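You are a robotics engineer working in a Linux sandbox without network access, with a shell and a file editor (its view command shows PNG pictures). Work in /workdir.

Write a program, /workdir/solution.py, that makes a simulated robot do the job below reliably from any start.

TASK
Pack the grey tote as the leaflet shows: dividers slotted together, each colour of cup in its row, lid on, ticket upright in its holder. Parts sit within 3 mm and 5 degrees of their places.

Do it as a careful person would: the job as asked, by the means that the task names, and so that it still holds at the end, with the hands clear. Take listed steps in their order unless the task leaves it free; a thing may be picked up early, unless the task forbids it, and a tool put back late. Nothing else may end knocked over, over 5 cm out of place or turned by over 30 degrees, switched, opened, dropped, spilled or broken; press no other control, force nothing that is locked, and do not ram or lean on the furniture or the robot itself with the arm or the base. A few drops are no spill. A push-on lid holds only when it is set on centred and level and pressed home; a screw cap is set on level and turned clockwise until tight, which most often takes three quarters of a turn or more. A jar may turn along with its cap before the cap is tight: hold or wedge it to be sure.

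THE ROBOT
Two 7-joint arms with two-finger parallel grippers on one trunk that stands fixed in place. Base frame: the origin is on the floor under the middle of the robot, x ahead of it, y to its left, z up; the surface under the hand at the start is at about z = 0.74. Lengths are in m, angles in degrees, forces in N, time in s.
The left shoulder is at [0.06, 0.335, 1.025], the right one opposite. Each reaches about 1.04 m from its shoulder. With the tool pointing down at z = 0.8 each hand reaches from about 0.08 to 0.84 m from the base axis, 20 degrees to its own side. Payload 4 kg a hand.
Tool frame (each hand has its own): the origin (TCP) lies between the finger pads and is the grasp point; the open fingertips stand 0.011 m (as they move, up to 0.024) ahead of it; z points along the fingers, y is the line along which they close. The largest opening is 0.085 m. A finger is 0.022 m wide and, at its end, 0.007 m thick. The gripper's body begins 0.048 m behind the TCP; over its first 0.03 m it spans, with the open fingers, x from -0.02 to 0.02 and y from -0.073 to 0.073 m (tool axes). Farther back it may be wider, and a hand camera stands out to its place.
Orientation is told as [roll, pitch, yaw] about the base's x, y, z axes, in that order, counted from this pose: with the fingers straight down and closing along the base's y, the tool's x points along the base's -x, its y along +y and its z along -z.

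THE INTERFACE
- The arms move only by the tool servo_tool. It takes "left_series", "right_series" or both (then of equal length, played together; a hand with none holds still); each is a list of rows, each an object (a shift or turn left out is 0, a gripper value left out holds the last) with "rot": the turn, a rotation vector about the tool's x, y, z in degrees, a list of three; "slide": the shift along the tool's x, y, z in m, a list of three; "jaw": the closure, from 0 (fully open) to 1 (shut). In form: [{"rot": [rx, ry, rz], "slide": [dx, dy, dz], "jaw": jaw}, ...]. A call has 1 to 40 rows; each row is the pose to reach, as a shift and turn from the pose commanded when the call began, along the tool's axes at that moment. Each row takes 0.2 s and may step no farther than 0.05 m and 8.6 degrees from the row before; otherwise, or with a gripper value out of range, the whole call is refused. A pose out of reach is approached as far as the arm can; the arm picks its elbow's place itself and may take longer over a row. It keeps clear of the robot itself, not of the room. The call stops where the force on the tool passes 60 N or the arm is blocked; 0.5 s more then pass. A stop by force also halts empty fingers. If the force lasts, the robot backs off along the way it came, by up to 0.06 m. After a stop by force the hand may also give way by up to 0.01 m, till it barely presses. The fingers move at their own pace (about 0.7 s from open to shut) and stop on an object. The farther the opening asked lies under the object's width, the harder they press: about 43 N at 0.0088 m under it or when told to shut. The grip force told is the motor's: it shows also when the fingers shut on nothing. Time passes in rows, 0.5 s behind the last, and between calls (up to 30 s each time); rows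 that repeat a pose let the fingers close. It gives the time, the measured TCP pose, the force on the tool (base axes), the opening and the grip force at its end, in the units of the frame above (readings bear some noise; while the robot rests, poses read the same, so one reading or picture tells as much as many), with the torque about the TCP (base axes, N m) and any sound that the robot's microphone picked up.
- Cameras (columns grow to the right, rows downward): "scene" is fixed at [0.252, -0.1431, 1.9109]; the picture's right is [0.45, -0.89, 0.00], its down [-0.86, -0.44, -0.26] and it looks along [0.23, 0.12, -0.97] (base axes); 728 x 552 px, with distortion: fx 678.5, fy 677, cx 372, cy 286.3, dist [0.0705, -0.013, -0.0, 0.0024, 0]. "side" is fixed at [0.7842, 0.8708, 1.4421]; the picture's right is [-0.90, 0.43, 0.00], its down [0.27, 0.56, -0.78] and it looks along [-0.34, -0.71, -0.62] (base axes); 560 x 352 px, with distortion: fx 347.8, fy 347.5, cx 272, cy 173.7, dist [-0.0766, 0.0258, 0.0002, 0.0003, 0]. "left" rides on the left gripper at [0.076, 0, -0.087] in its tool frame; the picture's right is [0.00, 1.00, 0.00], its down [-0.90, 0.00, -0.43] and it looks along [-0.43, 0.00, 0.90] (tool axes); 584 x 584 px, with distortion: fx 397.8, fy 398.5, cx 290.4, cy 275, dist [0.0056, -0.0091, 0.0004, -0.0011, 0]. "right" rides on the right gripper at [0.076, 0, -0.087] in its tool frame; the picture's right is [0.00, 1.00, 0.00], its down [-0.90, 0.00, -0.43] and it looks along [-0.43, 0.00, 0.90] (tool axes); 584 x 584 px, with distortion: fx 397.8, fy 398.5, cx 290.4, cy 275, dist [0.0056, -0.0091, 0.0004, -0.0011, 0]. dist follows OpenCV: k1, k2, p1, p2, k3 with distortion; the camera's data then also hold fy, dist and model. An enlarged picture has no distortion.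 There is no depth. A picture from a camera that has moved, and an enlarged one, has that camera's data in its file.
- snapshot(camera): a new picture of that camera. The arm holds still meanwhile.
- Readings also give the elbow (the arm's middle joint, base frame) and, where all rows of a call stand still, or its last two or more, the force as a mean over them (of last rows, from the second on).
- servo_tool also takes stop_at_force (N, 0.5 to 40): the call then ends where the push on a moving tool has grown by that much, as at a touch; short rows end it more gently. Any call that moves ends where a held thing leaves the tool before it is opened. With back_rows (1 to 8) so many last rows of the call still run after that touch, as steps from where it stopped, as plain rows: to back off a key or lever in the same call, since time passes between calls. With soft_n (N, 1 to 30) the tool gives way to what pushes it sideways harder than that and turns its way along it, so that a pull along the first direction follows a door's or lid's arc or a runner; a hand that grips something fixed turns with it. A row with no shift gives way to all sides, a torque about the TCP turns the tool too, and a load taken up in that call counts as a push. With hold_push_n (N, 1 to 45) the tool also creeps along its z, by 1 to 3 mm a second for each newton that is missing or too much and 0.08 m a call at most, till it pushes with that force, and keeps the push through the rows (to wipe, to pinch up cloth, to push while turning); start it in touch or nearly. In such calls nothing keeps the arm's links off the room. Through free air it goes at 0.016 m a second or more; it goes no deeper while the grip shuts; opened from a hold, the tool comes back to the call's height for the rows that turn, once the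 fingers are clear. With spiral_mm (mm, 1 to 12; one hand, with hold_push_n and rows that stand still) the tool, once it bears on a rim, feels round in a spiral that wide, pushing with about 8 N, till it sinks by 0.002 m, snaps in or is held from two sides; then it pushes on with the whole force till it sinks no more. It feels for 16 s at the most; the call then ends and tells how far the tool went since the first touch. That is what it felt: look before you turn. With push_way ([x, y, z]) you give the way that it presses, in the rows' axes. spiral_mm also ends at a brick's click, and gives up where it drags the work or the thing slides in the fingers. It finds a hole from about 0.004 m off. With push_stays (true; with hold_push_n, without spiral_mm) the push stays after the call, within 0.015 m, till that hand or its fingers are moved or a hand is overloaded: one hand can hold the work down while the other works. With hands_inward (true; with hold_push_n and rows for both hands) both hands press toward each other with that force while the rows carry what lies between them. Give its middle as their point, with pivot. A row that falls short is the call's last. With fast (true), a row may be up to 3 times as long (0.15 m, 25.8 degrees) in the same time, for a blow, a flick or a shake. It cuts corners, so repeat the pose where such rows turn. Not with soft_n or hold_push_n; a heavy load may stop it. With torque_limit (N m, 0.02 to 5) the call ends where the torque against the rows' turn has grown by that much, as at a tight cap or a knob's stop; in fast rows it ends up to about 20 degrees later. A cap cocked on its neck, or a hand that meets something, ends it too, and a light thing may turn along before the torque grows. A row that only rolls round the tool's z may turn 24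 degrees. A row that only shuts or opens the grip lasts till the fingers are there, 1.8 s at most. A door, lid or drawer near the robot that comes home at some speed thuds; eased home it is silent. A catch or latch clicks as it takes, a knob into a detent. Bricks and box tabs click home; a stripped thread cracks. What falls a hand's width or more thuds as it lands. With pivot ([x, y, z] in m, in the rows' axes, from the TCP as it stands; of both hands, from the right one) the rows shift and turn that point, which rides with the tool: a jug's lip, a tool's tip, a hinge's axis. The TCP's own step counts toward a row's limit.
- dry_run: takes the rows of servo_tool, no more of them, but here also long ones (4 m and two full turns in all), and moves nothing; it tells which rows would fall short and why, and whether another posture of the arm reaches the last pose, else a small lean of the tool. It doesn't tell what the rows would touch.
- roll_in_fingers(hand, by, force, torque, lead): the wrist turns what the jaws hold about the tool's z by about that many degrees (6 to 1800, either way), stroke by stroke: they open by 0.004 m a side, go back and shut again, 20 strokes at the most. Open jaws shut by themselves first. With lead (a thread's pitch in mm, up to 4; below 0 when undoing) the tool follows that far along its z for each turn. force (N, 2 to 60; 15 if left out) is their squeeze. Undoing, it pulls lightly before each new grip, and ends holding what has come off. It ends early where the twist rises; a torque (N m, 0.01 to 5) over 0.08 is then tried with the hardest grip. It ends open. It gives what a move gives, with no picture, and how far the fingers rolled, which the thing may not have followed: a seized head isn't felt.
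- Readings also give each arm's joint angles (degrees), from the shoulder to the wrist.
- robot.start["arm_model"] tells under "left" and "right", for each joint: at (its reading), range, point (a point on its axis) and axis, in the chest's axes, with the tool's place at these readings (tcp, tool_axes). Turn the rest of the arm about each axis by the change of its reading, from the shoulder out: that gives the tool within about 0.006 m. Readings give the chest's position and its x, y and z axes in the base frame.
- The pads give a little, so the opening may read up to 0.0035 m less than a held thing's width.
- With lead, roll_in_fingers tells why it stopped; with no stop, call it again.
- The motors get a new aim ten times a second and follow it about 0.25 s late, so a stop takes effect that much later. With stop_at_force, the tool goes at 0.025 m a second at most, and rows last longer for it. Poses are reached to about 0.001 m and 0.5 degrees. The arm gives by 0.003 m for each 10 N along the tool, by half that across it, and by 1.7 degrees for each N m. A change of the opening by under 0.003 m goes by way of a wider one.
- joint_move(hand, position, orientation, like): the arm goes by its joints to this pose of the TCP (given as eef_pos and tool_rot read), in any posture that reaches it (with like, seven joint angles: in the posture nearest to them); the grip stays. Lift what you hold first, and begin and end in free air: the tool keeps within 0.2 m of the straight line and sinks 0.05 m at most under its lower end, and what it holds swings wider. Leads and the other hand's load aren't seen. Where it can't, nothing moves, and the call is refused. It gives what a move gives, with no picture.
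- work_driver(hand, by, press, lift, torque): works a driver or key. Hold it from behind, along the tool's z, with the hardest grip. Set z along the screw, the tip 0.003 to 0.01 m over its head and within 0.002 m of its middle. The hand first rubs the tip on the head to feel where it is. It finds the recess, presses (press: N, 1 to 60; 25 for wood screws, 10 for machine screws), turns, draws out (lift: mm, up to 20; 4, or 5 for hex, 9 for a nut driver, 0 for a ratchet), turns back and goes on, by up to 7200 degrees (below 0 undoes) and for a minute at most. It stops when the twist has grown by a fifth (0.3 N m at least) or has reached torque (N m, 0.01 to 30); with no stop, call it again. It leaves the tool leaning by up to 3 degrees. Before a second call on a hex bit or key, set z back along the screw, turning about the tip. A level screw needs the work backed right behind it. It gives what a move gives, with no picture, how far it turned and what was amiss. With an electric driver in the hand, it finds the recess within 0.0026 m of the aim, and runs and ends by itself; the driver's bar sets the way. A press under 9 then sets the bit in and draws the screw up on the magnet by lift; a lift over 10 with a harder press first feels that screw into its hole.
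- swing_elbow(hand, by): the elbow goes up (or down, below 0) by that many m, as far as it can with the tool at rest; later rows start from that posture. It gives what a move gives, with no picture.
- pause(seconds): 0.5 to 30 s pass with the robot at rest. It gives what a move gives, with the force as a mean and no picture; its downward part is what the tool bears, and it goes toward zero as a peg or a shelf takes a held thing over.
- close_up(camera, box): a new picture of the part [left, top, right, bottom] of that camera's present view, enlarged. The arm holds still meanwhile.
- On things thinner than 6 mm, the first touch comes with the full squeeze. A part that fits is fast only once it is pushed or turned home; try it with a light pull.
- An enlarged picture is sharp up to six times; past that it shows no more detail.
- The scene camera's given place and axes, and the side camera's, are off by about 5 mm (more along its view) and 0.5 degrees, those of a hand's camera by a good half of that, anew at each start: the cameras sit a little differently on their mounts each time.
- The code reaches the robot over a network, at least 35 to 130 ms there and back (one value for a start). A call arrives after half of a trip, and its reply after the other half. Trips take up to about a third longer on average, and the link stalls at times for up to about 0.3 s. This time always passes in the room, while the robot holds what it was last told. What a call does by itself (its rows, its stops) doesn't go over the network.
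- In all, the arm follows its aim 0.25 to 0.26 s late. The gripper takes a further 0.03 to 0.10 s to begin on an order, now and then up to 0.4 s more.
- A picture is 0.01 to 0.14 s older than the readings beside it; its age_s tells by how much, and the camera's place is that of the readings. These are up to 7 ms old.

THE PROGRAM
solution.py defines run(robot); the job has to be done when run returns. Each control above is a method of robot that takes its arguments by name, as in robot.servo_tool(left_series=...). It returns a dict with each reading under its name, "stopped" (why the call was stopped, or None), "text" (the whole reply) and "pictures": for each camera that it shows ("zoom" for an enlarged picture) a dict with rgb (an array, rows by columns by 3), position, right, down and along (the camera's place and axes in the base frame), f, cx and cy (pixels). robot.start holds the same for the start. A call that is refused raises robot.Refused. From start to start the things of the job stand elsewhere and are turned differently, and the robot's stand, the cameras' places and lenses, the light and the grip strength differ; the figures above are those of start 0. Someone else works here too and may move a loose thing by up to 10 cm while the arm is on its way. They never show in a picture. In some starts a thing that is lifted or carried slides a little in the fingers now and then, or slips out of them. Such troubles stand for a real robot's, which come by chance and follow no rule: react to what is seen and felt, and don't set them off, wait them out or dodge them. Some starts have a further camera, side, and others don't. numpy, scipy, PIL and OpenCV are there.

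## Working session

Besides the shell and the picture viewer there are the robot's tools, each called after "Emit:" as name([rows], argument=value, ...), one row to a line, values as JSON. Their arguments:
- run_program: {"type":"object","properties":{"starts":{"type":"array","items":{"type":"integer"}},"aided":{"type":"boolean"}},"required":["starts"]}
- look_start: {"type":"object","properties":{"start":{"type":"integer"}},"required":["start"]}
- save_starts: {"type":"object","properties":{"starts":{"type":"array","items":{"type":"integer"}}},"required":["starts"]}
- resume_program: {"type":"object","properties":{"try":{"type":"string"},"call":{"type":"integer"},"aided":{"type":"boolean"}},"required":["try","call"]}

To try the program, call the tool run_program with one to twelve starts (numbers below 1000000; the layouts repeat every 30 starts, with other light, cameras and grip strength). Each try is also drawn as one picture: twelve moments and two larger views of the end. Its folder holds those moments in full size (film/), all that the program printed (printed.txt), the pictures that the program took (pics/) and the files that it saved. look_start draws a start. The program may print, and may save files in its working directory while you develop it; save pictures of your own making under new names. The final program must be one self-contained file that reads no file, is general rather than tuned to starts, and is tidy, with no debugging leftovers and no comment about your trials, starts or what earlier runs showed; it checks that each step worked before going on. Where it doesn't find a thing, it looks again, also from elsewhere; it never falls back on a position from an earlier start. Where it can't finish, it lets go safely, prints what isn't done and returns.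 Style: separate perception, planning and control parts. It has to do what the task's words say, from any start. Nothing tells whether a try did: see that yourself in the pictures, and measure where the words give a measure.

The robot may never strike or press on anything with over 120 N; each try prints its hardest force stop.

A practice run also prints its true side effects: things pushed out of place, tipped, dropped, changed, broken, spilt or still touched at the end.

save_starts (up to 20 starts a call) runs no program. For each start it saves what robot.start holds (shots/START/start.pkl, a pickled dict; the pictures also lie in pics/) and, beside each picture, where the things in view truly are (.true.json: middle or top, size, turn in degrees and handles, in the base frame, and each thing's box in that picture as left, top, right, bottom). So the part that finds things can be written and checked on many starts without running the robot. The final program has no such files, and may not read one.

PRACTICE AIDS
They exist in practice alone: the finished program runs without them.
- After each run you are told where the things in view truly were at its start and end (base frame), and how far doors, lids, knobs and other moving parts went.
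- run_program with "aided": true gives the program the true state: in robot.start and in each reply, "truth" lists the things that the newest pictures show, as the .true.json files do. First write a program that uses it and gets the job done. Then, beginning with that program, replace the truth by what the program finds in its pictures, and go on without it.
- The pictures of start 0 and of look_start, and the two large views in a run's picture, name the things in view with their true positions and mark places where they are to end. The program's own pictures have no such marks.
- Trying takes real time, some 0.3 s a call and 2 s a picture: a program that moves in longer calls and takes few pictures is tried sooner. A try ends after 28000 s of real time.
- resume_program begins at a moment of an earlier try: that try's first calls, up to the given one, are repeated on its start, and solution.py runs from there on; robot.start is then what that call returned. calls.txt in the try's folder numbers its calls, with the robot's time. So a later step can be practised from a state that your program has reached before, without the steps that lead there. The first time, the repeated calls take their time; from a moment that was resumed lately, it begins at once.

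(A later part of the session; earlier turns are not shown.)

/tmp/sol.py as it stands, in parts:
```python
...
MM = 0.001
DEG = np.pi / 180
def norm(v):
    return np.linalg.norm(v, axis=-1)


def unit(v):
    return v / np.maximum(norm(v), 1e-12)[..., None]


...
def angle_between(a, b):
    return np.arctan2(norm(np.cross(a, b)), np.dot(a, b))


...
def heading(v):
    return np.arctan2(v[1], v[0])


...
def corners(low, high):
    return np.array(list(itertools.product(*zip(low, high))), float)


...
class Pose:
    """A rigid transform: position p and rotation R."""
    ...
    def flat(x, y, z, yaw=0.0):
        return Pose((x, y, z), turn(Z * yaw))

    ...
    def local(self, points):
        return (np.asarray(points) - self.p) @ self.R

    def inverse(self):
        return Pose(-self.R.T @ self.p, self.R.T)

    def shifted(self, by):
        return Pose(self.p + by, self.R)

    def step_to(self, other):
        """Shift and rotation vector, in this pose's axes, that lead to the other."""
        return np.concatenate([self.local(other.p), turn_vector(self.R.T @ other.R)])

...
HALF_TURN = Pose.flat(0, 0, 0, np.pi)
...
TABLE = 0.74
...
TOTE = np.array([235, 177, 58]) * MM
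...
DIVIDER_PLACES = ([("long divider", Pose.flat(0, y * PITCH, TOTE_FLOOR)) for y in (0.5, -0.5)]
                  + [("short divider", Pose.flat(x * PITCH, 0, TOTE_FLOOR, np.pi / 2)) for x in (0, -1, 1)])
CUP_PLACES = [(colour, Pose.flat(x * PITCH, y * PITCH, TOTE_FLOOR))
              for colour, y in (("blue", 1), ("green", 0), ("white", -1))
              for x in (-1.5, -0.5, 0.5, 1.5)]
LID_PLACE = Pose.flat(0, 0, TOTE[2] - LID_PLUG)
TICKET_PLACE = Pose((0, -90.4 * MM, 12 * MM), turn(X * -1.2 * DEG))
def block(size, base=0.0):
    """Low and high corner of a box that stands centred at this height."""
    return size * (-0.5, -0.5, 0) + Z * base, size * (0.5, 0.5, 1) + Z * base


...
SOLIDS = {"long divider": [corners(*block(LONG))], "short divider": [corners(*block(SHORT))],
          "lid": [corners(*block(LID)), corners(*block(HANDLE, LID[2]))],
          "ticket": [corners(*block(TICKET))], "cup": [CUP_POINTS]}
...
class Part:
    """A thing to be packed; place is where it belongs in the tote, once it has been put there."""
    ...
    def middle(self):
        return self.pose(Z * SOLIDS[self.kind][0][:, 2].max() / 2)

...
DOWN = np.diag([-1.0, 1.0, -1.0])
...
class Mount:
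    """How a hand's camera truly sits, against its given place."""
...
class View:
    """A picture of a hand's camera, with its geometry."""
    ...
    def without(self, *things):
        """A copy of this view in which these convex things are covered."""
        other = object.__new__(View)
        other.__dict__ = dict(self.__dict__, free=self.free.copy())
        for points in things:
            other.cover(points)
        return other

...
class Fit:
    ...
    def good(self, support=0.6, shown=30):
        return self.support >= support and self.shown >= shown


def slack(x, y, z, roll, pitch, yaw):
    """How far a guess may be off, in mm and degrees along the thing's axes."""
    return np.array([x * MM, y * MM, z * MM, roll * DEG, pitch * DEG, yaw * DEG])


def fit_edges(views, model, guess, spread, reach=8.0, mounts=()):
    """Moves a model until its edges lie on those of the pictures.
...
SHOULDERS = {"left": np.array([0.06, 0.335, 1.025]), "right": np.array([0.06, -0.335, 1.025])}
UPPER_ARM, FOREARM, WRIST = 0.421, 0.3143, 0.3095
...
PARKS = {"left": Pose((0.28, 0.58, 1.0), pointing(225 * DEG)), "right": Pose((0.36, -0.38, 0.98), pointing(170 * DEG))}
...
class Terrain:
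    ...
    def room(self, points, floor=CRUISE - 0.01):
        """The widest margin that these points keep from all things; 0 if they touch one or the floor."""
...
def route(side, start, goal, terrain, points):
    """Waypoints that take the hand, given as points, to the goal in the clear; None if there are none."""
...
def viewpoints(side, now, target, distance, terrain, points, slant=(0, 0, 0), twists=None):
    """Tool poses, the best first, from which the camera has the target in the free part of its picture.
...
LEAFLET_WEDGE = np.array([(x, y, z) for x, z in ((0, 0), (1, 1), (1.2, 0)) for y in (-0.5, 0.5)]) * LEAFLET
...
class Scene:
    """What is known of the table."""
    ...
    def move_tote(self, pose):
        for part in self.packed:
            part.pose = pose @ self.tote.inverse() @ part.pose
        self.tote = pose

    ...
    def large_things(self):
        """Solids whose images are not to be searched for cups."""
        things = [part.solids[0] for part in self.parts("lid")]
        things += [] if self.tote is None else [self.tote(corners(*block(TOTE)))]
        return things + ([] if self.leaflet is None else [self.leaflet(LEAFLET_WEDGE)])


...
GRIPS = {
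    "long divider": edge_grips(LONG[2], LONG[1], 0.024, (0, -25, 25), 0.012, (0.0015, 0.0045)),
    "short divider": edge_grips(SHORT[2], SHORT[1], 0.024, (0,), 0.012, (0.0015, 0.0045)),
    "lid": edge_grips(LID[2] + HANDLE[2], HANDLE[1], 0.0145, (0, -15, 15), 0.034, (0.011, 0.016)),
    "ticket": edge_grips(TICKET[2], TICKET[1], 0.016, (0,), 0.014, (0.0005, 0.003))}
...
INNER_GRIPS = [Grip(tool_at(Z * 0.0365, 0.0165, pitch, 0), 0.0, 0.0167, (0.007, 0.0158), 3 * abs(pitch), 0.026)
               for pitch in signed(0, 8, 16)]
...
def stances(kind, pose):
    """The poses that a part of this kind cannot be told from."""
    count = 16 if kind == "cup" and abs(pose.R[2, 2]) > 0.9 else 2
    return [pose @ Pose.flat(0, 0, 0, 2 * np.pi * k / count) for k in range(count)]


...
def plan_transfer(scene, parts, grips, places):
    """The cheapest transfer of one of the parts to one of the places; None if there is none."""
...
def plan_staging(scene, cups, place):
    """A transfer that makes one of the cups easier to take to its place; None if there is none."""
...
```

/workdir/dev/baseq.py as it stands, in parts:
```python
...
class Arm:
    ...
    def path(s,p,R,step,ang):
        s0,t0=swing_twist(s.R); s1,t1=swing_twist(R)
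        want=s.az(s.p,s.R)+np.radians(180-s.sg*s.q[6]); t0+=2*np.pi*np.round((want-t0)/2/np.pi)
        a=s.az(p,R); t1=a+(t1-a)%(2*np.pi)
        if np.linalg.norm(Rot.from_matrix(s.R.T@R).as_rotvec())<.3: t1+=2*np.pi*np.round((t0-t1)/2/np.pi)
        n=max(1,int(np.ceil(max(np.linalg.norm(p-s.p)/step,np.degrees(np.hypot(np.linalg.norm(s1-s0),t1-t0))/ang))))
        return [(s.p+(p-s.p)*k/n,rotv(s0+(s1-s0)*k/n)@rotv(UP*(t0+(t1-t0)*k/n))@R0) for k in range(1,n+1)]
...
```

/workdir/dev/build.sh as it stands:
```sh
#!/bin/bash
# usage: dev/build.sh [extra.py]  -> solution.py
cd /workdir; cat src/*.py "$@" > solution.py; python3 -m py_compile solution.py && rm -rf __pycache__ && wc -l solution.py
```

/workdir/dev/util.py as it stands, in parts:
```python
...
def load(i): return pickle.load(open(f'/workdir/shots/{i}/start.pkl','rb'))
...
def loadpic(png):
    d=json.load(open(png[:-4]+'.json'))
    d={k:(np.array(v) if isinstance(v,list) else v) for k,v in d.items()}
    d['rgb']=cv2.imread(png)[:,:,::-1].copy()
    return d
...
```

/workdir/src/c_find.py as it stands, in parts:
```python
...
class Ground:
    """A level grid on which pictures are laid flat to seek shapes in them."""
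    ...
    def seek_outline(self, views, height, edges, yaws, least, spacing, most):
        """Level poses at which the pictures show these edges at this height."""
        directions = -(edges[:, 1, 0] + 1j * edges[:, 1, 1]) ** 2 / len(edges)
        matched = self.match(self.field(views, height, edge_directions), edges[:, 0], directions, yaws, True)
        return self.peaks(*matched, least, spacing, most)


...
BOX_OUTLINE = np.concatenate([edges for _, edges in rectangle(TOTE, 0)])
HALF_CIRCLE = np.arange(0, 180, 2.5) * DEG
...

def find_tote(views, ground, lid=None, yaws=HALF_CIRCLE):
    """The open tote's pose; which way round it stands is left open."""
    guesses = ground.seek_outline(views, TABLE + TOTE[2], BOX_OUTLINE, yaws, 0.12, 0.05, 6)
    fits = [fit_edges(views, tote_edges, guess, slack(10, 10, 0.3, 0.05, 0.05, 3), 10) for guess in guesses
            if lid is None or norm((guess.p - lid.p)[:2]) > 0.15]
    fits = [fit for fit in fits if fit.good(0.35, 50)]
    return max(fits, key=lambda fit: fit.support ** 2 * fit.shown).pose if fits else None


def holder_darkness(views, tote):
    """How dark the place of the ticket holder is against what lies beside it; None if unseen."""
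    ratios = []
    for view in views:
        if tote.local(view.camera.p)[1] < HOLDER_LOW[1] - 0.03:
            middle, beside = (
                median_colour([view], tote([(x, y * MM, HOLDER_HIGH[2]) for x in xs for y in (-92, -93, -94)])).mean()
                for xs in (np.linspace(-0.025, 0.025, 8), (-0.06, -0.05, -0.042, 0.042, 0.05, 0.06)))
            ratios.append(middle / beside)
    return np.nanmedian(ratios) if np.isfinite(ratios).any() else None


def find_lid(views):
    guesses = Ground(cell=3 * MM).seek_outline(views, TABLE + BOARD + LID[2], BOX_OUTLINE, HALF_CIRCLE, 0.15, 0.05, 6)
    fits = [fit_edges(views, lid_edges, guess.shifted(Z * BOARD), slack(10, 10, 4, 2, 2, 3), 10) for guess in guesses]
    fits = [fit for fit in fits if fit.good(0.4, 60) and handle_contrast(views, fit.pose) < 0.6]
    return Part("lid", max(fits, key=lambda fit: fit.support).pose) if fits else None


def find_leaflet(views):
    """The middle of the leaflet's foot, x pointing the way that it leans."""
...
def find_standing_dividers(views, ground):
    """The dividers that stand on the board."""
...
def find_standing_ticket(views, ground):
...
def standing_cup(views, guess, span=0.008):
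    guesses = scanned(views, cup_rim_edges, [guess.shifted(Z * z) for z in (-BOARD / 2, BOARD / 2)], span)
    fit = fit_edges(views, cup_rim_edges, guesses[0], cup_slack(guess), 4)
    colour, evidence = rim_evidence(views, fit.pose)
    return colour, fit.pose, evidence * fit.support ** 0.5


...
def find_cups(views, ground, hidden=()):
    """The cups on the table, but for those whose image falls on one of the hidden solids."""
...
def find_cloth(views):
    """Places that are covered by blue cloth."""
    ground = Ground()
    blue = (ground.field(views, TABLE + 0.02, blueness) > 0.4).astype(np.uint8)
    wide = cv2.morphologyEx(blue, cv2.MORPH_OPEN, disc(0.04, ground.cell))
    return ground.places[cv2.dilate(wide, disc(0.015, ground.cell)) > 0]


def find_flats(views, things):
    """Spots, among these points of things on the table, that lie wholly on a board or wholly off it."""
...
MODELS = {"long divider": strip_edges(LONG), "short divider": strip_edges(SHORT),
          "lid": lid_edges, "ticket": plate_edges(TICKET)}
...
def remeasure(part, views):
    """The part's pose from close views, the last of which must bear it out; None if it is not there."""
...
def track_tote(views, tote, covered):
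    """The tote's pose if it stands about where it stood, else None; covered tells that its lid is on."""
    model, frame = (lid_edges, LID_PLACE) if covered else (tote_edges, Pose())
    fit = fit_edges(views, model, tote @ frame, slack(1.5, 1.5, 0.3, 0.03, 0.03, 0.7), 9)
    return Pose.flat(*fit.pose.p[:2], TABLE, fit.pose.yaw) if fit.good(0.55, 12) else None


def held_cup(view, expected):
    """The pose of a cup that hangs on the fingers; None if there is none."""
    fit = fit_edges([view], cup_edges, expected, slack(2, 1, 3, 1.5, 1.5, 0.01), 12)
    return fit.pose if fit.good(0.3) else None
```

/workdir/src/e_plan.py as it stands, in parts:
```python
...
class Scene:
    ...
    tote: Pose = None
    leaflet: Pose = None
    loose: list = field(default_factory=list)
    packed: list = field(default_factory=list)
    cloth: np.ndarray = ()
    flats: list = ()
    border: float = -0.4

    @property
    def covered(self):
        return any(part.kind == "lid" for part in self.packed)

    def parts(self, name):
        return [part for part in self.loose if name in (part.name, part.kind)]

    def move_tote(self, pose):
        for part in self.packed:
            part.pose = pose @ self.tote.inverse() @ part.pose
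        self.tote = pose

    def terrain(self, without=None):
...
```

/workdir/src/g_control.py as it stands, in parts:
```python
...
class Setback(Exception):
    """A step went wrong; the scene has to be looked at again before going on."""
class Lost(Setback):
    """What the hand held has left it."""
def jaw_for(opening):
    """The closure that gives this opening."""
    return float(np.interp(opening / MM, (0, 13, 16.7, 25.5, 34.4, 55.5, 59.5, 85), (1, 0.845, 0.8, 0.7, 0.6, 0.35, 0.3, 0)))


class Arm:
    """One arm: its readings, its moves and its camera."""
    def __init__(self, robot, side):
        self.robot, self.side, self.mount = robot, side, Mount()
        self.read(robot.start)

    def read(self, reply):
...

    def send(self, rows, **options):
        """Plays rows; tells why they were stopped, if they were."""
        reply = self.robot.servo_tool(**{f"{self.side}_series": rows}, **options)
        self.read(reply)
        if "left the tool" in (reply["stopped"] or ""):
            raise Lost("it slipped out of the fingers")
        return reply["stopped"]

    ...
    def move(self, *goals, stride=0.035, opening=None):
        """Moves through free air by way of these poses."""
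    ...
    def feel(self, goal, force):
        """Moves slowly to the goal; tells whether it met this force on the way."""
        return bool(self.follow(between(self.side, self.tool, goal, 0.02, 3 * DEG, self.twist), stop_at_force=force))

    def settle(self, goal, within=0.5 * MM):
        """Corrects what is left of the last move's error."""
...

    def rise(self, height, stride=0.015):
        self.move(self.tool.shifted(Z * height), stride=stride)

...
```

```bash
cd /workdir && python3 - <<'E'
p='src/c_find.py'; s=open(p).read()
i=s.index('def find_tote'); j=s.index('def holder_darkness')
s=s[:i]+'''def find_tote(views, ground, lid=None, yaws=HALF_CIRCLE):
    """The open tote's pose; which way round it stands is left open."""
    best, spread = (0.6, None), slack(10, 10, 3, 0.05, 0.05, 3)
    for guess in ground.seek_outline(views, TABLE + TOTE[2], BOX_OUTLINE, yaws, 0.12, 0.05, 6):
        if lid is None or norm((guess.p - lid.pose.p)[:2]) > 0.15:
            fits = [fit_edges([view], tote_edges, guess, spread, 10) for view in views]
            support = sum(fit.support * fit.shown for fit in fits) / (sum(fit.shown for fit in fits) + 25)
            if support > best[0]:
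                best = support, max(fits, key=lambda fit: fit.support * fit.shown).pose
    return best[1] and Pose.flat(*best[1].p[:2], TABLE, best[1].yaw)


'''+s[j:]
open(p,'w').write(s)

p='src/g_control.py'; s=open(p).read()
s=s.replace('''        self.robot, self.side, self.mount = robot, side, Mount()
''','''        self.robot, self.side, self.mount = robot, side, Mount()
        self.load, self.grip = None, None
''')
s=s.replace('''    def send(self, rows, **options):''','''    @property
    def bulk(self):
        return bulk(self.opening, self.load)

    def send(self, rows, **options):''')
s=s.replace('''        if "left the tool" in (reply["stopped"] or ""):
            raise Lost("it slipped out of the fingers")
''','''        if self.load and "left the tool" in (reply["stopped"] or ""):
            raise Lost("it slipped out of the fingers")
''')
i=s.index('    def rise(self')
s=s[:i]+'''    def lower(self, goal, clearance, force):
        """Comes straight down on the goal, slowly over the last stretch; gives the height that is left."""
        above = goal.shifted(Z * clearance)
        self.move(above, stride=0.012)
        self.settle(above)
        self.feel(goal, force)
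        return self.tool.p[2] - goal.p[2]

    def press(self, force, rows=6):
        """Presses straight down, then eases off."""
        down = -Z @ self.tool.R
        self.send([{"slide": [0, 0, 0]}] * rows, hold_push_n=force, push_way=down.tolist())
        self.send([{"slide": (-down * force * 0.35 * MM).tolist()}])

    def set_fingers(self, opening):
        self.send([{"jaw": jaw_for(opening)}])

    def holds(self):
        return self.grip is not None and self.grip.reads[0] < self.opening < self.grip.reads[1]

    def raise_elbow(self):
        self.read(self.robot.swing_elbow(hand=self.side, by=0.15))

    def look(self):
        picture = self.robot.snapshot(camera=self.side)["pictures"][self.side]
        return View(picture, self.mount, self.opening, self.grip.sunk if self.load else 0.0)
'''
open(p,'w').write(s)
E
cat > src/j_job.py <<'E'


class Mover:
    """Takes the arms about the scene, clear of what stands in it."""

    def __init__(self, robot, scene):
        self.scene = scene
        self.arms = {side: Arm(robot, side) for side in SHOULDERS}

    def arm(self, side):
        """The arm of this side, with the other one out of its way."""
        for other in self.arms.values():
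            if other.side != side:
                self.park(other)
        return self.arms[side]

    def park(self, arm):
        if norm(arm.tool.p - PARKS[arm.side].p) > 0.03:
            self.travel(arm, [PARKS[arm.side]])

    def lift(self, arm, terrain=None):
        """Raises the hand until it and its load are clear of all things."""
        clear = (terrain or self.scene.terrain()).hover(arm.tool, arm.bulk)
        if clear.p[2] > arm.tool.p[2] + 8 * MM:
            arm.move(clear, stride=0.012)

    def travel(self, arm, goals, opening=None):
        """Goes to the first of the goals to which there is a clear way."""
        terrain = self.scene.terrain()
        points = arm.bulk if opening is None else np.concatenate([arm.bulk, bulk(opening)])
        if not terrain.room(arm.tool(points)):
            arm.move(terrain.hover(arm.tool, points), stride=0.012)
        for goal in itertools.islice(goals, 4):
            way = route(arm.side, arm.tool, goal, terrain, points)
            if way:
                return arm.move(*way, opening=opening)
        raise Setback(f"the {arm.side} arm has no clear way")

    def hover(self, arm, tool, opening=None):
        points = arm.bulk if opening is None else bulk(opening)
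        self.travel(arm, [self.scene.terrain().hover(tool, points)], opening)

    def look_at(self, arm, target, distance, slant=(0, 0, 0), twists=None, opening=None):
        points = arm.bulk if opening is None else bulk(opening)
        self.travel(arm, viewpoints(arm.side, arm.tool, np.array(target), distance, self.scene.terrain(),
                                    points, slant, twists), opening)
        return arm.look()


# ================================================================== the job
# ------------------------------------------------------------- looking about


def towards(side, pose, axis):
    """That one of the two directions along an axis of the pose which is nearer to the arm's shoulder."""
    way = unit(pose.R @ axis * (1, 1, 0))
    return way if way @ (SHOULDERS[side] - pose.p) > 0 else -way


def broadside(pose):
    """The twists at which the pose's x axis lies across the picture."""
    return [pose.yaw + np.pi / 2, pose.yaw - np.pi / 2]


class Scout:
    """Keeps the scene up to date by looking."""

    SWEEP = {"left": ((0.78, 0.38), (0.5, 0.38), (0.55, 0.1)),
             "right": ((0.5, -0.42), (0.82, -0.44), (0.82, -0.12), (0.5, -0.1))}
    SLANTS = ((-0.1, 0, 0), (-0.3, 0.3, 0), (0.2, -0.1, 0))

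    def __init__(self, mover):
        self.mover, self.scene = mover, mover.scene
        self.sweeps = itertools.count()

    def sweep(self):
        """Pictures of the whole table, each time from somewhat elsewhere."""
        slant, views = self.SLANTS[next(self.sweeps) % len(self.SLANTS)], []
        for side, spots in self.SWEEP.items():
            arm = self.mover.arm(side)
            views += [self.mover.look_at(arm, (*spot, TABLE), 0.48, slant, opening=0.085) for spot in spots]
        return views

    def orbit(self, side):
        """Pictures of the tote from all round, with the hand turned all ways."""
        arm, tote = self.mover.arm(side), self.scene.tote
        ahead, aside = heading(tote.p - SHOULDERS[side]), tote.R[:, 1]
        return [self.mover.look_at(arm, tote(Z * TOTE[2]), distance, aside * slant, [ahead + roll * DEG])
                for roll, distance, slant in ((270, 0.26, 0), (225, 0.33, 0.6), (180, 0.24, 0), (180, 0.42, 0),
                                              (135, 0.33, -0.6), (90, 0.26, 0))]

    def get_bearings(self):
        """Finds the tote, learns from it how the cameras sit, and then finds the parts."""
        scene, views = self.scene, self.sweep()
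        scene.leaflet = find_leaflet(views)
        scene.tote = find_tote(views, Ground(cell=3 * MM), find_lid(views))
        if scene.tote is None or scene.leaflet is None:
            raise Setback("the tote or the leaflet is not in sight")
        close = self.orbit("right") + self.orbit("left")
        mounts = [arm.mount for arm in self.mover.arms.values()]
        fit = fit_edges(views + close, tote_edges, scene.tote, slack(6, 6, 0.3, 0.05, 0.05, 2), 16, mounts)
        for mount in mounts:
            mount.known = fit.good(0.75)
            mount.error = mount.error if mount.known else Pose()
        if not fit.good(0.75):
            raise Setback("the pictures of the tote disagree")
        scene.tote = Pose.flat(*fit.pose.p[:2], TABLE, fit.pose.yaw)
        self.find_holder(views + close)
        self.take_stock(views)

    def find_holder(self, views):
        """Turns the tote's frame so that the ticket holder is on its -y wall."""
        turns = [self.scene.tote, self.scene.tote @ HALF_TURN]
        if not any((holder_darkness(views, tote) or 1) < 0.65 for tote in turns):
            for tote in turns:
                side = "left" if tote.R[1, 1] < 0 else "right"
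                views.append(self.mover.look_at(self.mover.arm(side), tote(TICKET_PLACE.p), 0.25, -0.5 * tote.R[:, 1]))
        self.scene.tote = min(turns, key=lambda tote: holder_darkness(views, tote) or 0.85)

    def take_stock(self, views):
        """Lists anew the parts that are not packed yet."""
        scene, ground = self.scene, Ground()
        dividers = [part for part in find_standing_dividers(views, ground) if not self.within_tote(part)]
        scene.loose = dividers + [part for part in (find_standing_ticket(views, ground), find_lid(views)) if part]
        cups = find_cups(views, ground, scene.large_things())
        scene.loose += [cup for cup in cups if not self.within_tote(cup)]
        scene.border = min([scene.border] + [cup.middle[1] - 0.02 for cup in cups])
        scene.cloth = find_cloth(views)
        things = [part.middle[None] for part in scene.loose if part.upright] + [scene.leaflet(LEAFLET_WEDGE[:2])]
        scene.flats = find_flats(views, np.concatenate(things + [scene.tote(corners(*block(TOTE)))]))

    def within_tote(self, part):
        return (np.abs(self.scene.tote.local(part.middle)[:2]) < TOTE[:2] / 2).all()

    def look_again(self):
        views = self.sweep()
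        self.follow_tote(self.mover.arm("right"), views[-1])
        self.take_stock(views)

    def parts(self, name):
        """The loose parts of this name; looks for them if none is known."""
        if not self.scene.parts(name):
            self.look_again()
        if not self.scene.parts(name):
            raise Setback(f"no {name} is in sight")
        return self.scene.parts(name)

    def follow_tote(self, arm, view):
        """Measures the tote in this view, or else from higher up; tells whether the view sufficed."""
        scene = self.scene
        tote = track_tote([view], scene.tote, scene.covered)
        if tote is not None:
            scene.move_tote(tote)
            return True
        views = [self.mover.look_at(arm, scene.tote(Z * TOTE[2]), 0.42)]
        ground = Ground(scene.tote.p, (0.3, 0.3), 3 * MM)
        found = find_tote(views, ground, None, scene.tote.yaw + np.arange(-45, 46, 2.5) * DEG)
        tote = found and track_tote(views, found, scene.covered)
        if tote is None:
            raise Setback("the tote is not in sight")
        scene.move_tote(tote)
        return False

    def close_views(self, arm, part):
        """Views from which a loose part can be measured well."""
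        if part.kind == "cup":
            return [] if part.upright else [self.mover.look_at(arm, part.middle, 0.22)]
        across = towards(arm.side, part.pose, Y)
        slants = {"ticket": (0.5, -0.4), "lid": (0.5, -0.1)}.get(part.kind, (0,))
        return [self.mover.look_at(arm, part.middle, 0.22 if part.kind == "ticket" else 0.3, across * slant,
                                   broadside(part.pose)) for slant in slants]

    def measure(self, part, views):
        pose = remeasure(part, views)
        if pose is None:
            self.scene.loose.remove(part)
            self.look_again()
            raise Setback(f"the {part.name} is no longer where it was")
        shift, part.pose = pose @ part.pose.inverse(), pose
        return shift


# ------------------------------------------------------------------- packing


class Packer:
    """Does the job's steps; each one checks its own outcome."""

    def __init__(self, robot):
        self.scene = Scene()
        self.mover = Mover(robot, self.scene)
        self.scout = Scout(self.mover)

    def steps(self):
        yield "the first look round", self.begin
        for kind, place in DIVIDER_PLACES:
            yield f"a {kind}", functools.partial(self.pack_divider, kind, place)
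        for colour, place in CUP_PLACES:
            yield f"a {colour} cup", functools.partial(self.pack_cup, colour, place)
        yield "the lid", self.pack_lid
        yield "the ticket", self.pack_ticket

    def begin(self):
        for arm in self.mover.arms.values():
            self.mover.park(arm)
            arm.raise_elbow()
        self.scout.get_bearings()

    def plan(self, parts, grips, place):
        transfer = plan_transfer(self.scene, parts, grips, stances(parts[0].kind, self.scene.tote @ place))
        return transfer and replace(transfer, put=self.scene.tote.inverse() @ transfer.put)

    def take(self, transfer):
        """Measures a part from close by, grips it and lifts it clear."""
        arm, part, grip, taken = self.mover.arm(transfer.side), transfer.part, transfer.grip, transfer.taken
        views = self.scout.close_views(arm, part)
        if views:
            taken = self.scout.measure(part, views) @ taken
        self.mover.hover(arm, taken @ grip.tool, grip.free)
        taken = self.scout.measure(part, views + [arm.look()]) @ taken
        goal = taken @ grip.tool
        clearance = np.concatenate(part.solids)[:, 2].max() + 6 * MM - goal(bulk(grip.free))[:, 2].min()
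        if arm.lower(goal, clearance, 6) > 3 * MM:
            raise Setback(f"the fingers met something on their way to the {part.name}")
        arm.settle(goal)
        arm.grip = grip
        arm.set_fingers(grip.hold)
        if not arm.holds():
            raise Setback(f"the fingers missed the {part.name}")
        (self.scene.packed if part.place else self.scene.loose).remove(part)
        arm.load = Part(part.kind, grip.tool.inverse(), part.colour)
        self.mover.lift(arm)
        if not arm.holds():
            raise Lost(f"the {part.name} did not come along")
        return arm

    def bring(self, arm, put):
        """Brings the load over its place in the tote, which is measured from there; gives the last view."""
        for _ in range(3):
            self.mover.hover(arm, self.scene.tote @ put @ arm.load.pose.inverse())
            view = arm.look()
            if not arm.holds():
                raise Lost(f"the {arm.load.name} slipped out of the fingers")
            if self.scout.follow_tote(arm, view.without(arm.tool(arm.load.pose(SOLIDS[arm.load.kind][0])))):
                return view
        raise Setback("the tote does not stay in place")

    def release(self, arm, place=None):
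        """Lets go of the load and lifts the hand; gives the part as it should stand."""
        part = Part(arm.load.kind, arm.tool @ arm.load.pose, arm.load.colour, place)
        arm.set_fingers(arm.grip.free)
        arm.load = arm.grip = None
        (self.scene.packed if place else self.scene.loose).append(part)
        self.mover.lift(arm)
        return part

    def pack_divider(self, kind, place):
        transfer = self.plan(self.scout.parts(kind), GRIPS[kind], place)
        if transfer is None:
            raise Setback(f"no arm can get at the {kind}")
        arm = self.take(transfer)
        for _ in range(4):
            self.bring(arm, transfer.put)
            goal = self.scene.tote @ transfer.put @ transfer.grip.tool
            if arm.lower(goal.shifted(-Z * 2 * MM), TOTE[2] + 8 * MM, 8) < 14 * MM:
                break
        else:
            raise Setback(f"the {kind} does not go in")
        arm.press(15)
        part = self.release(arm, place)
        part.pose = self.scene.tote @ place
        view = self.mover.look_at(arm, part.middle, 0.3, 0.5 * towards(arm.side, part.pose, Y), broadside(part.pose))
        self.scout.follow_tote(arm, view)
        fit = fit_edges([view], MODELS[kind], self.scene.tote @ place, slack(0.3, 0.2, 4, 0.1, 2, 0.1), 8)
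        note("divider", fit, self.scene.tote @ place)

    def pack_cup(self, colour, place):
        for _ in range(4):
            cups = self.scout.parts(f"{colour} cup")
            standing = [cup for cup in cups if cup.upright]
            transfer = standing and self.plan(standing, INNER_GRIPS, place)
            if transfer:
                return self.set_cup(transfer, place)
            self.stage_cup(cups, place)
        raise Setback(f"no {colour} cup could be brought within reach")

    def stage_cup(self, cups, place):
        transfer = plan_staging(self.scene, cups, self.scene.tote @ place)
        if transfer is None:
            raise Setback(f"no arm can get at a {cups[0].name}")
        arm = self.take(transfer)
        goal = transfer.put @ transfer.grip.tool
        self.mover.hover(arm, goal)
        if not arm.holds():
            raise Lost(f"the {arm.load.name} slipped out of the fingers")
        arm.lower(goal.shifted(-Z * 1.5 * MM), 0.02, 4)
        self.release(arm)

    def set_cup(self, transfer, place):
        arm = self.take(transfer)
        view = self.bring(arm, transfer.put)
        expected = arm.tool @ arm.load.pose
        seen = held_cup(view, expected)
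        note("held", seen, expected)
        if seen is None:
            raise Lost(f"the {arm.load.name} is not on the fingers")
        off = seen(Z * 0.01) - expected(Z * 0.01)
        goal = self.scene.tote @ transfer.put @ transfer.grip.tool
        goal = goal.shifted(Z * MM - goal.R @ arm.tool.R.T @ off)
        if arm.lower(goal, TOTE[2] + 3 * MM, 4) > 8 * MM:
            raise Setback(f"the {arm.load.name} does not go in")
        arm.settle(Pose((*goal.p[:2], arm.tool.p[2]), goal.R))
        part = self.release(arm, place)
        view = arm.look()
        self.scout.follow_tote(arm, view)
        colour, pose, score = standing_cup([view], self.scene.tote @ place)
        note("cup", pose, self.scene.tote @ place, score)
        part.pose = pose

    def pack_lid(self):
        transfer = self.plan(self.scout.parts("lid"), GRIPS["lid"], LID_PLACE)
        if transfer is None:
            raise Setback("no arm can get at the lid")
        arm = self.take(transfer)
        goal = self.scene.tote @ transfer.put @ transfer.grip.tool
        self.mover.hover(arm, goal)
        arm.lower(goal.shifted(-Z * 3 * MM), 0.02, 15)
        arm.press(25)
        part = self.release(arm, LID_PLACE)
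        views = self.scout.close_views(arm, part)
        fit = fit_edges(views, lid_edges, self.scene.tote @ LID_PLACE, slack(4, 4, 4, 2, 2, 2), 8)
        note("lid", fit, self.scene.tote @ LID_PLACE)
        self.scout.follow_tote(arm, views[-1])

    def pack_ticket(self):
        transfer = self.plan(self.scout.parts("ticket"), GRIPS["ticket"], TICKET_PLACE)
        if transfer is None:
            raise Setback("no arm can get at the ticket")
        arm = self.take(transfer)
        for along in (0, 2.5, -2.5, 5, -5):
            self.bring(arm, transfer.put)
            goal = self.scene.tote @ transfer.put @ transfer.grip.tool
            mouth = goal.shifted(self.scene.tote.R @ (along * MM, -1.2 * MM, 0.014))
            if arm.lower(mouth, 0.045, 4) < 4 * MM:
                break
        else:
            raise Setback("the ticket does not go in")
        arm.feel(goal.shifted(self.scene.tote.R @ (along * MM, 0, -MM)), 5)
        part = self.release(arm, TICKET_PLACE)
        views = self.scout.close_views(arm, part)
        note("ticket", fit_edges(views, ticket_top_edges, self.scene.tote @ TICKET_PLACE, slack(3, 3, 4, 3, 3, 3), 8),
             self.scene.tote @ TICKET_PLACE)

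    def regroup(self):
        """Frees the hands after a setback."""
        for arm in self.mover.arms.values():
            if arm.grip is not None:
                free, arm.load, arm.grip = arm.grip.free, None, None
                arm.set_fingers(free)
            self.mover.lift(arm)


def ticket_top_edges(view, pose):
    edges = MODELS["ticket"](view, pose)
    return edges[edges[:, 0, 2] > 0.028]


def run(robot):
    packer = Packer(robot)
    steps = list(packer.steps())
    for index, (name, step) in enumerate(steps):
        for _ in range(4):
            try:
                step()
                break
            except Setback as trouble:
                print(f"{name}: {trouble}")
                packer.regroup()
        else:
            print("Not done:", ", ".join(name for name, _ in steps[index:]))
            break
    for arm in packer.mover.arms.values():
        packer.mover.park(arm)
E
cat > dev/x_debug.py <<'E'


# ---- development only
import pickle, time, traceback
_log = open('log.txt', 'w'); _data = []; _n = [0]; _t0 = time.time(); _job = [None]
np.set_printoptions(precision=1, suppress=True, linewidth=200)
def log(*a): print(f'[{_n[0]}]', *a, file=_log, flush=True)
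def _fmt(p): return f'{p.p*1000} yaw {p.yaw/DEG:.1f} tilt {p.tilt/DEG:.1f}'
def note(tag, a, ref=None, *more):
    if isinstance(a, Fit): more = more + (a.support, int(a.shown)); a = a.pose
    log('NOTE', tag, None if a is None else ref.step_to(a) * [1e3, 1e3, 1e3, 57.3, 57.3, 57.3], *[round(float(m), 2) for m in more])
class _Robot:
    def __init__(s, r): s.r = r; s.start = r.start; s.Refused = r.Refused
    def __getattr__(s, name):
        f = getattr(s.r, name)
        def call(**k):
            d = f(**k); _n[0] += 1
            if name != 'snapshot':
                side = k.get('hand') or ('left' if 'left_series' in k else 'right'); rows = k.get(side + '_series', [])
                w = np.array(d[side + '_eef_pos']) - WRIST * (Rotation.from_euler('xyz', d[side + '_tool_rot'], degrees=True).as_matrix() @ DOWN)[:, 2] - SHOULDERS[side]
                e = np.array(d[side + '_elbow']) - SHOULDERS[side]; u = unit(w); dev = angle_between(e - u * (e @ u), Z - u * u[2]) / DEG
                log('  ', name[:5], side[0], len(rows), {a: b for a, b in k.items() if a in ('stop_at_force', 'hold_push_n')} or '', np.array(d[side + '_eef_pos']) * 1000, f"w{d[side+'_width']*1000:.1f} el{dev:.0f} F", np.array(d[side + '_wrist_force']), 'STOP ' + d['stopped'] if d['stopped'] else '', 'SOUND ' + str(d['sound']) if d.get('sound') else '')
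            return d
        return call
_look = Arm.look
def _look2(s):
    v = _look(s); stack = [f.name for f in traceback.extract_stack()[:-1] if f.name not in ('run', '_run', '<module>', 'wrapped')][-4:]
    _data.append(dict(call=_n[0], side=s.side, p=s.tool.p, R=s.tool.R, opening=s.opening, mount=(s.mount.error.p, s.mount.error.R), known=s.mount.known, tag='/'.join(stack), sunk=s.grip.sunk if s.load else 0.0,
                      scene=_dump(_job[0].scene), load=s.load and (s.load.kind, s.load.pose.p, s.load.pose.R)))
    pickle.dump(_data, open('data.pkl', 'wb')); log('   look', len(_data) - 1, s.side[0], _data[-1]['tag']); return v
Arm.look = _look2
def _dump(sc):
    P = lambda p: p and (p.p, p.R)
    return dict(tote=P(sc.tote), leaflet=P(sc.leaflet), border=sc.border, loose=[(q.kind, P(q.pose), q.colour) for q in sc.loose], packed=[(q.kind, P(q.pose), q.colour, P(q.place)) for q in sc.packed])
def _wrap(cls, name, before=None, after=None):
    f = getattr(cls, name)
    def wrapped(*a, **k):
        if before: before(*a, **k)
        try: r = f(*a, **k)
        except Setback as e:
            if not hasattr(e, 'seen'): e.seen = 1; log('SETBACK', name, e)
            raise
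        if after: after(r, *a, **k)
        return r
    setattr(cls, name, wrapped)
_wrap(Packer, '__init__', after=lambda r, s, robot: _job.__setitem__(0, s))
_wrap(Packer, 'take', lambda s, t: log('TAKE', t.part.name, _fmt(t.part.pose), t.side, f'cost {t.cost:.2f} free {t.grip.free} pitch {np.arctan2(-t.grip.tool.R[0,2],-t.grip.tool.R[2,2])/DEG:.0f}'))
_wrap(Scout, 'take_stock', after=lambda r, s, v: [log('STOCK', p.name, _fmt(p.pose)) for p in s.scene.loose] + [log('STOCK flats', len(s.scene.flats), 'cloth', len(s.scene.cloth), 'tote', _fmt(s.scene.tote))])
_wrap(Scout, 'measure', after=lambda r, s, p, v: log('MEASURE', p.name, _fmt(p.pose), 'shift', (p.pose.p - r.inverse()(p.pose.p)) * 1000))
_wrap(Scene, 'move_tote', lambda s, p: log('TOTE', _fmt(p)))
_wrap(Arm, 'lower', after=lambda r, *a: log(f'LOWER left {r*1000:.1f}'))
for _name in dir(Packer):
    if _name.startswith('pack_') or _name in ('begin', 'regroup'): _wrap(Packer, _name, lambda *a, _name=_name, **k: log('STEP', _name, *[x for x in a if isinstance(x, str)], f't={time.time()-_t0:.0f} cpu={time.process_time():.0f}'))
_run = run
def run(robot):
    try: _run(_Robot(robot))
    except Exception: traceback.print_exc(file=_log); _log.flush(); raise
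    log('END', f't={time.time()-_t0:.0f} cpu={time.process_time():.0f}')
E
dev/build.sh dev/x_debug.py
```

```text
1784 solution.py
```

Emit:
run_program(starts=[0,1])

```text
start 0: the program ran to its end; ended at 115 s after 49 calls; force stops 0; side effects: none; picture: runs/014_start0/film.png
truly, at the start (base frame, m): grey tote middle [0.485, 0.059, 0.769], turned 96.0 degrees; long divider middle [0.467, 0.365, 0.766], turned -90.0 degrees; long divider middle [0.493, 0.365, 0.766], turned -90.0 degrees; short divider middle [0.388, 0.403, 0.766], turned -90.0 degrees; short divider middle [0.414, 0.403, 0.766], turned -90.0 degrees; short divider middle [0.44, 0.365, 0.766], turned -90.0 degrees; white tasting cup middle [0.552, -0.121, 0.763], turned -129.0 degrees; white tasting cup middle [0.507, -0.217, 0.771], turned 5.0 degrees; white tasting cup middle [0.575, -0.385, 0.771], turned 126.0 degrees; white tasting cup middle [0.856, -0.349, 0.763], turned 29.0 degrees; green tasting cup middle [0.369, -0.372, 0.763], turned -11.0 degrees; green tasting cup middle [0.404, -0.179, 0.771], turned -128.0 degrees; green tasting cup middle [0.697, -0.125, 0.763], turned -164.0 degrees; green tasting cup middle [0.499, -0.386, 0.771], turned 173.0 degrees; blue tasting cup middle [0.577, -0.218, 0.771], turned 44.0 degrees; blue tasting cup middle [0.66, -0.495, 0.763], turned -99.0 degrees
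truly, at the end (base frame, m): grey tote middle [0.485, 0.059, 0.769], turned 96.0 degrees; long divider middle [0.467, 0.365, 0.766], turned -90.0 degrees; long divider middle [0.493, 0.365, 0.766], turned -90.0 degrees; short divider middle [0.388, 0.403, 0.766], turned -90.0 degrees; short divider middle [0.414, 0.403, 0.766], turned -90.0 degrees; short divider middle [0.44, 0.365, 0.766], turned -90.0 degrees; white tasting cup middle [0.552, -0.121, 0.763], turned -129.0 degrees; white tasting cup middle [0.507, -0.217, 0.771], turned 5.0 degrees; white tasting cup middle [0.575, -0.385, 0.771], turned 126.0 degrees; white tasting cup middle [0.856, -0.349, 0.763], turned 29.0 degrees; green tasting cup middle [0.369, -0.372, 0.763], turned -11.0 degrees; green tasting cup middle [0.404, -0.179, 0.771], turned -128.0 degrees; green tasting cup middle [0.697, -0.125, 0.763], turned -164.0 degrees; green tasting cup middle [0.499, -0.386, 0.771], turned 173.0 degrees; blue tasting cup middle [0.577, -0.218, 0.771], turned 44.0 degrees; blue tasting cup middle [0.66, -0.495, 0.763], turned -99.0 degrees
a long divider: no arm can get at the long divider
a long divider: no arm can get at the long divider
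a long divider: no arm can get at the long divider
a long divider: no arm can get at the long divider
Not done: a long divider, a long divider, a short divider, a short divider, a short divider, a blue cup, a blue cup, a blue cup, a blue cup, a green cup, a green cup, a green cup, a green cup, a white cup, a white cup, a white cup, a white cup, the lid, the ticket

start 1: the program ran to its end; ended at 422 s after 182 calls; force stops 0; side effects: none; picture: runs/014_start1/film.png
truly, at the start (base frame, m): grey tote middle [0.587, -0.019, 0.769], turned 25.0 degrees; long divider middle [0.523, 0.353, 0.766], turned -89.0 degrees; long divider middle [0.549, 0.353, 0.766], turned -89.0 degrees; short divider middle [0.443, 0.389, 0.766], turned -89.0 degrees; short divider middle [0.469, 0.39, 0.766], turned -89.0 degrees; short divider middle [0.496, 0.352, 0.766], turned -89.0 degrees; white tasting cup middle [0.52, -0.528, 0.761], turned 15.0 degrees; white tasting cup middle [0.443, -0.539, 0.763], turned -74.0 degrees; white tasting cup middle [0.663, -0.24, 0.771], turned -73.0 degrees; white tasting cup middle [0.727, -0.528, 0.761], turned 12.0 degrees; green tasting cup middle [0.572, -0.238, 0.771], turned -16.0 degrees; green tasting cup middle [0.685, -0.416, 0.771], turned -32.0 degrees; green tasting cup middle [0.641, -0.497, 0.763], turned 144.0 degrees; green tasting cup middle [0.492, -0.176, 0.761], turned 1.0 degrees; blue tasting cup middle [0.556, -0.356, 0.771], turned -14.0 degrees; blue tasting cup middle [0.824, -0.336, 0.761], turned 104.0 degrees
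truly, at the end (base frame, m): grey tote middle [0.586, -0.021, 0.769], turned 25.0 degrees; long divider middle [0.523, 0.353, 0.766], turned -89.0 degrees; long divider middle [0.573, 0.007, 0.762], turned -155.0 degrees; short divider middle [0.443, 0.389, 0.766], turned -89.0 degrees; short divider middle [0.469, 0.39, 0.766], turned -89.0 degrees; short divider middle [0.496, 0.352, 0.766], turned -89.0 degrees; white tasting cup middle [0.52, -0.528, 0.761], turned 15.0 degrees; white tasting cup middle [0.443, -0.539, 0.763], turned -74.0 degrees; white tasting cup middle [0.663, -0.24, 0.771], turned -73.0 degrees; white tasting cup middle [0.727, -0.528, 0.761], turned 12.0 degrees; green tasting cup middle [0.572, -0.238, 0.771], turned -16.0 degrees; green tasting cup middle [0.685, -0.416, 0.771], turned -32.0 degrees; green tasting cup middle [0.641, -0.497, 0.763], turned 144.0 degrees; green tasting cup middle [0.492, -0.176, 0.761], turned 1.0 degrees; blue tasting cup middle [0.556, -0.356, 0.771], turned -14.0 degrees; blue tasting cup middle [0.824, -0.336, 0.761], turned 104.0 degrees
a long divider: no long divider is in sight
a long divider: no long divider is in sight
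a long divider: no long divider is in sight
a long divider: no long divider is in sight
a long divider: no long divider is in sight
Not done: a long divider, a short divider, a short divider, a short divider, a blue cup, a blue cup, a blue cup, a blue cup, a green cup, a green cup, a green cup, a green cup, a white cup, a white cup, a white cup, a white cup, the lid, the ticket
```

```bash
cd /workdir && cat >> dev/t.py <<'E'
def P(t): return t and Pose(*t)
def replay(run,s=None):
    d=glob.glob(f'/workdir/runs/{run}_start{s if s is not None else "*"}')[0]; data=pickle.load(open(d+'/data.pkl','rb')); fs=[f for f in sorted(glob.glob(d+'/pics/*.png'),key=lambda f:int(os.path.basename(f).split('_')[0])) if '/000_' not in f]
    class L:
        def __len__(s): return len(data)
        def __getitem__(s,i):
            if isinstance(i,slice): return [s[k] for k in range(len(data))[i]]
            e=data[i]; m=Mount(); m.error=Pose(*e['mount']); m.known=e['known']
            if not m.known:
                k=[q for q in data if q['side']==e['side'] and q['known']]
                if k: m.error=Pose(*k[0]['mount'])
            v=View(loadpic(fs[i]),m,e['opening'],e['sunk']); v.name=fs[i]; v.tag=e['tag']; v.side=e['side']; v.tool=Pose(e['p'],e['R']); v.opening=e['opening']; sc=e['scene']
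            v.scene=Scene(P(sc['tote']),P(sc['leaflet']),[Part(k,P(p),c) for k,p,c in sc['loose']],[Part(k,P(p),c,P(q)) for k,p,c,q in sc['packed']],border=sc['border'])
            v.load=e['load'] and Part(e['load'][0],Pose(*e['load'][1:])); return v
    return L()
def sheet(ims,cols=4,scale=1,out='v/a.png'):
    ims=[cv2.resize(i,None,fx=scale,fy=scale,interpolation=cv2.INTER_AREA if scale<1 else cv2.INTER_CUBIC) for i in ims]; ims+=[0*ims[0]]*(-len(ims)%cols)
    cv2.imwrite('/workdir/'+out,np.vstack([np.hstack(ims[i:i+cols]) for i in range(0,len(ims),cols)]))
E
grep -v -e 'look ' -e '   servo' runs/014_start0/log.txt | head -30; sed -n '1,14p' runs/014_start1/log.txt;  grep -n STOCK runs/014_start1/log.txt | head -19 | cut -c1-100; grep -A28 -m1 TAKE runs/014_start1/log.txt
```

```text
[0] STEP begin t=0 cpu=1
[3]    swing l 0  [ 280.   578.9 1000.4] w85.2 el3 F [ 0.6  0.2 -0.9]  
[6]    swing r 0  [ 359.9 -379.8  980.4] w85.0 el4 F [-0.7 -0.1  0.5]  
[47] STOCK long divider [393.   46.4 751.6] yaw 96.9 tilt 0.1
[47] STOCK short divider [387.1 400.5 748.3] yaw 89.5 tilt 0.0
[47] STOCK short divider [413.5 405.3 748.4] yaw 89.5 tilt 0.1
[47] STOCK short divider [439.6 362.6 748.1] yaw 89.6 tilt 0.0
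[47] STOCK short divider [465.9 338.2 748.2] yaw 89.6 tilt 0.1
[47] STOCK short divider [492.3 332.8 748.1] yaw 89.6 tilt 0.0
[47] STOCK ticket [385.9 255.2 750.8] yaw 89.7 tilt 0.4
[47] STOCK lid [671.4 421.  747.2] yaw 28.3 tilt 0.1
[47] STOCK white cup [ 575.5 -385.5  748.4] yaw -0.0 tilt 0.0
[47] STOCK green cup [ 697.  -125.9  740. ] yaw 0.0 tilt 0.0
[47] STOCK green cup [ 403.9 -179.8  747.8] yaw -0.0 tilt 0.0
[47] STOCK green cup [ 499.5 -386.7  747.6] yaw 0.0 tilt 0.0
[47] STOCK white cup [ 856.6 -350.1  739.6] yaw -0.0 tilt 0.0
[47] STOCK white cup [ 507.5 -217.7  748.7] yaw 0.0 tilt 0.0
[47] STOCK green cup [ 370.  -372.2  740.6] yaw -0.0 tilt 0.0
[47] STOCK blue cup [ 424.2 -467.6  740.3] yaw 0.0 tilt 0.0
[47] STOCK blue cup [ 660.4 -496.2  738.7] yaw 0.0 tilt 0.0
[47] STOCK blue cup [ 577.5 -218.4  748.2] yaw 0.0 tilt 0.0
[47] STOCK white cup [ 551.5 -121.8  740.4] yaw 0.0 tilt 0.0
[47] STOCK blue cup [ 747.6 -310.6  764. ] yaw 0.0 tilt 86.8
[47] STOCK flats 162 cloth 17016 tote [481.2  58.3 740. ] yaw 96.4 tilt 0.0
[47] STEP pack_divider long divider t=135 cpu=29
[47] SETBACK pack_divider no arm can get at the long divider
[47] STEP regroup t=136 cpu=29
[47] STEP pack_divider long divider t=136 cpu=29
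[47] SETBACK pack_divider no arm can get at the long divider
[47] STEP regroup t=136 cpu=30
[0] STEP begin t=0 cpu=1
[1]    servo l 20  [ 317.2  365.8 1015.2] w85.1 el2 F [ 0.2  0.3 -0.3]  
[2]    servo l 13  [ 280.8  578.4 1001.7] w85.1 el5 F [-0.4 -1.  -0.3]  
[3]    swing l 0  [ 281.7  577.6 1001.7] w85.1 el5 F [-0.2 -0.4 -0.6]  
[4]    servo r 20  [ 387.5 -354.1  990. ] w85.0 el13 F [-0.1  0.   0.1]  
[5]    servo r 8  [ 361.4 -381.1  979.4] w85.0 el6 F [0.2 0.  0.4]  
[6]    swing r 0  [ 361.4 -380.9  979.3] w85.0 el6 F [ 0.3 -0.2 -0.1]  
[7]    servo l 15  [ 706.1  341.4 1110.6] w85.1 el23 F [-0.2  0.1 -0.7]  
[8]    look 0 l begin/get_bearings/sweep/look_at
[9]    servo l 8  [ 426.5  336.3 1114.5] w85.1 el3 F [ 0.  -0.1 -1. ]  
[10]    look 1 l begin/get_bearings/sweep/look_at
[11]    servo l 8  [ 474.9   64.4 1106.5] w85.1 el9 F [ 0.1 -0.4 -1.2]  
[12]    look 2 l begin/get_bearings/sweep/look_at
[13]    servo l 17  [ 281.9  579.7 1000.6] w85.1 el13 F [ 1.  -0.2 -0.5]  
49:[47] STOCK short divider [443.2 387.  748.2] yaw 91.0 tilt 0.1
50:[47] STOCK short divider [469.7 386.8 749. ] yaw 90.4 tilt 0.0
51:[47] STOCK short divider [496.6 349.7 749.1] yaw 90.5 tilt 0.0
52:[47] STOCK short divider [522.8 321.4 748.5] yaw 90.8 tilt 0.2
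53:[47] STOCK lid [753.2 399.5 747.5] yaw 114.4 tilt 0.1
54:[47] STOCK white cup [ 443.1 -539.7  739.9] yaw -0.0 tilt 0.0
55:[47] STOCK blue cup [ 850.  -418.3  740.9] yaw 0.0 tilt 0.0
56:[47] STOCK green cup [ 572.1 -238.5  748. ] yaw 0.0 tilt 0.0
57:[47] STOCK green cup [ 641.1 -497.6  739.9] yaw -0.0 tilt 0.0
58:[47] STOCK white cup [ 663.1 -240.6  748. ] yaw 0.0 tilt 0.0
59:[47] STOCK white cup [ 723.8 -505.6  762.8] yaw -75.3 tilt 86.7
60:[47] STOCK blue cup [ 800.6 -335.7  761.8] yaw 0.0 tilt 87.9
61:[47] STOCK blue cup [ 420.2 -352.5  741.1] yaw -0.0 tilt 0.0
62:[47] STOCK green cup [ 490.6 -199.3  760.1] yaw 76.2 tilt 86.2
63:[47] STOCK white cup [ 519.2 -505.2  763.6] yaw -90.0 tilt 87.3
64:[47] STOCK green cup [ 684.4 -416.1  742.2] yaw 0.0 tilt 0.0
65:[47] STOCK blue cup [ 556.3 -356.9  748.2] yaw 0.0 tilt 0.0
66:[47] STOCK flats 170 cloth 14631 tote [585.3 -17.1 740. ] yaw 24.8 tilt 0.0
84:[62] STOCK short divider [442.6 391.5 747.7] yaw 90.6 tilt 0.0
[78] TAKE long divider [549.7 355.2 748.5] yaw 90.4 tilt 0.2 left cost 0.54 free 0.012 pitch -0
[79]    servo r 10  [ 359.3 -379.9  979.1] w85.0 el3 F [-0.2  0.   0. ]  
[80]    servo l 9  [493.4 356.6 965.7] w85.1 el13 F [ 1.   1.2 -1. ]  
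[81]    look 33 l pack_divider/take/close_views/look_at
[81] MEASURE long divider [549.3 353.1 748.5] yaw 90.5 tilt 0.2 shift [-0.4 -2.1  0. ]
[82]    servo l 15  [550.6 350.4 854.6] w12.8 el8 F [ 0.6  0.6 -0.4]  
[83]    look 34 l _run_module_as_main/_run_code/pack_divider/take
[83] MEASURE long divider [549.4 353.  748.7] yaw 90.5 tilt 0.2 shift [ 0.1 -0.1  0.2]
[84]    servo l 4  [549.5 351.7 816. ] w12.8 el7 F [ 0.6  0.7 -0.3]  
[85]    servo l 1  [549.2 353.2 816.1] w12.8 el7 F [0.3 0.4 0.7]  
[86]    servo l 2 {'stop_at_force': 6} [547.8 353.9 785.9] w12.8 el7 F [-0.6 -0.2 -0.2]  
[86] LOWER left 0.7
[87]    servo l 1  [550.4 352.  785.5] w12.8 el8 F [ 0.1 -0.2  0. ]  
[88]    servo l 1  [548.5 353.4 784.9] w12.8 el7 F [-0.3  0.6  0. ]  
[89]    servo l 1  [549.7 352.5 785.4] w12.8 el7 F [0.4 0.5 0.4]  
[90]    servo l 1  [550.2 353.2 784.1] w12.8 el8 F [ 0.5 -0.6 -0.5]  
[91]    servo l 1  [549.2 353.2 785.5] w12.8 el7 F [-0.1  0.3  0.2]  
[92]    servo l 1  [549.3 352.7 785.2] w2.7 el7 F [0.5 0.  0.4]  
[93]    servo l 7  [548.3 353.  866.7] w2.7 el8 F [ 0.5  0.7 -0.6]  
[94]    servo l 10  [574.3  10.2 866. ] w2.7 el22 F [ 0.3  0.2 -0.3]  
[95]    look 35 l _run_module_as_main/_run_code/pack_divider/bring
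[95] TOTE [585.3 -17.3 740. ] yaw 24.8 tilt 0.0
[96]    servo l 2  [573.1   7.4 846.1] w2.7 el22 F [ 0.8 -0.4  0.3]  
[97]    servo l 1  [573.7   9.2 843.9] w2.7 el21 F [0.  0.5 0.5]  
[98]    servo l 1  [573.2   9.2 844.9] w2.7 el22 F [ 0.  -0.2  0.1]  
[99]    servo l 4 {'stop_at_force': 8} [574.9   9.1 817.5] w2.7 el22 F [0.4 0.1 0.6] STOP stopped in row 3 (left hand): the force on the tool changed by as much as was asked; the commanded pose now lies on the row's line, as far along as the tool got 
[99] LOWER left 39.0
[100]    servo l 5  [573.1   9.1 866.5] w2.7 el20 F [ 0.5 -0.1  0.8]  
[101]    servo l 1  [573.1   9.1 866.2] w2.7 el20 F [ 0.4 -0.1 -0.3]  
```

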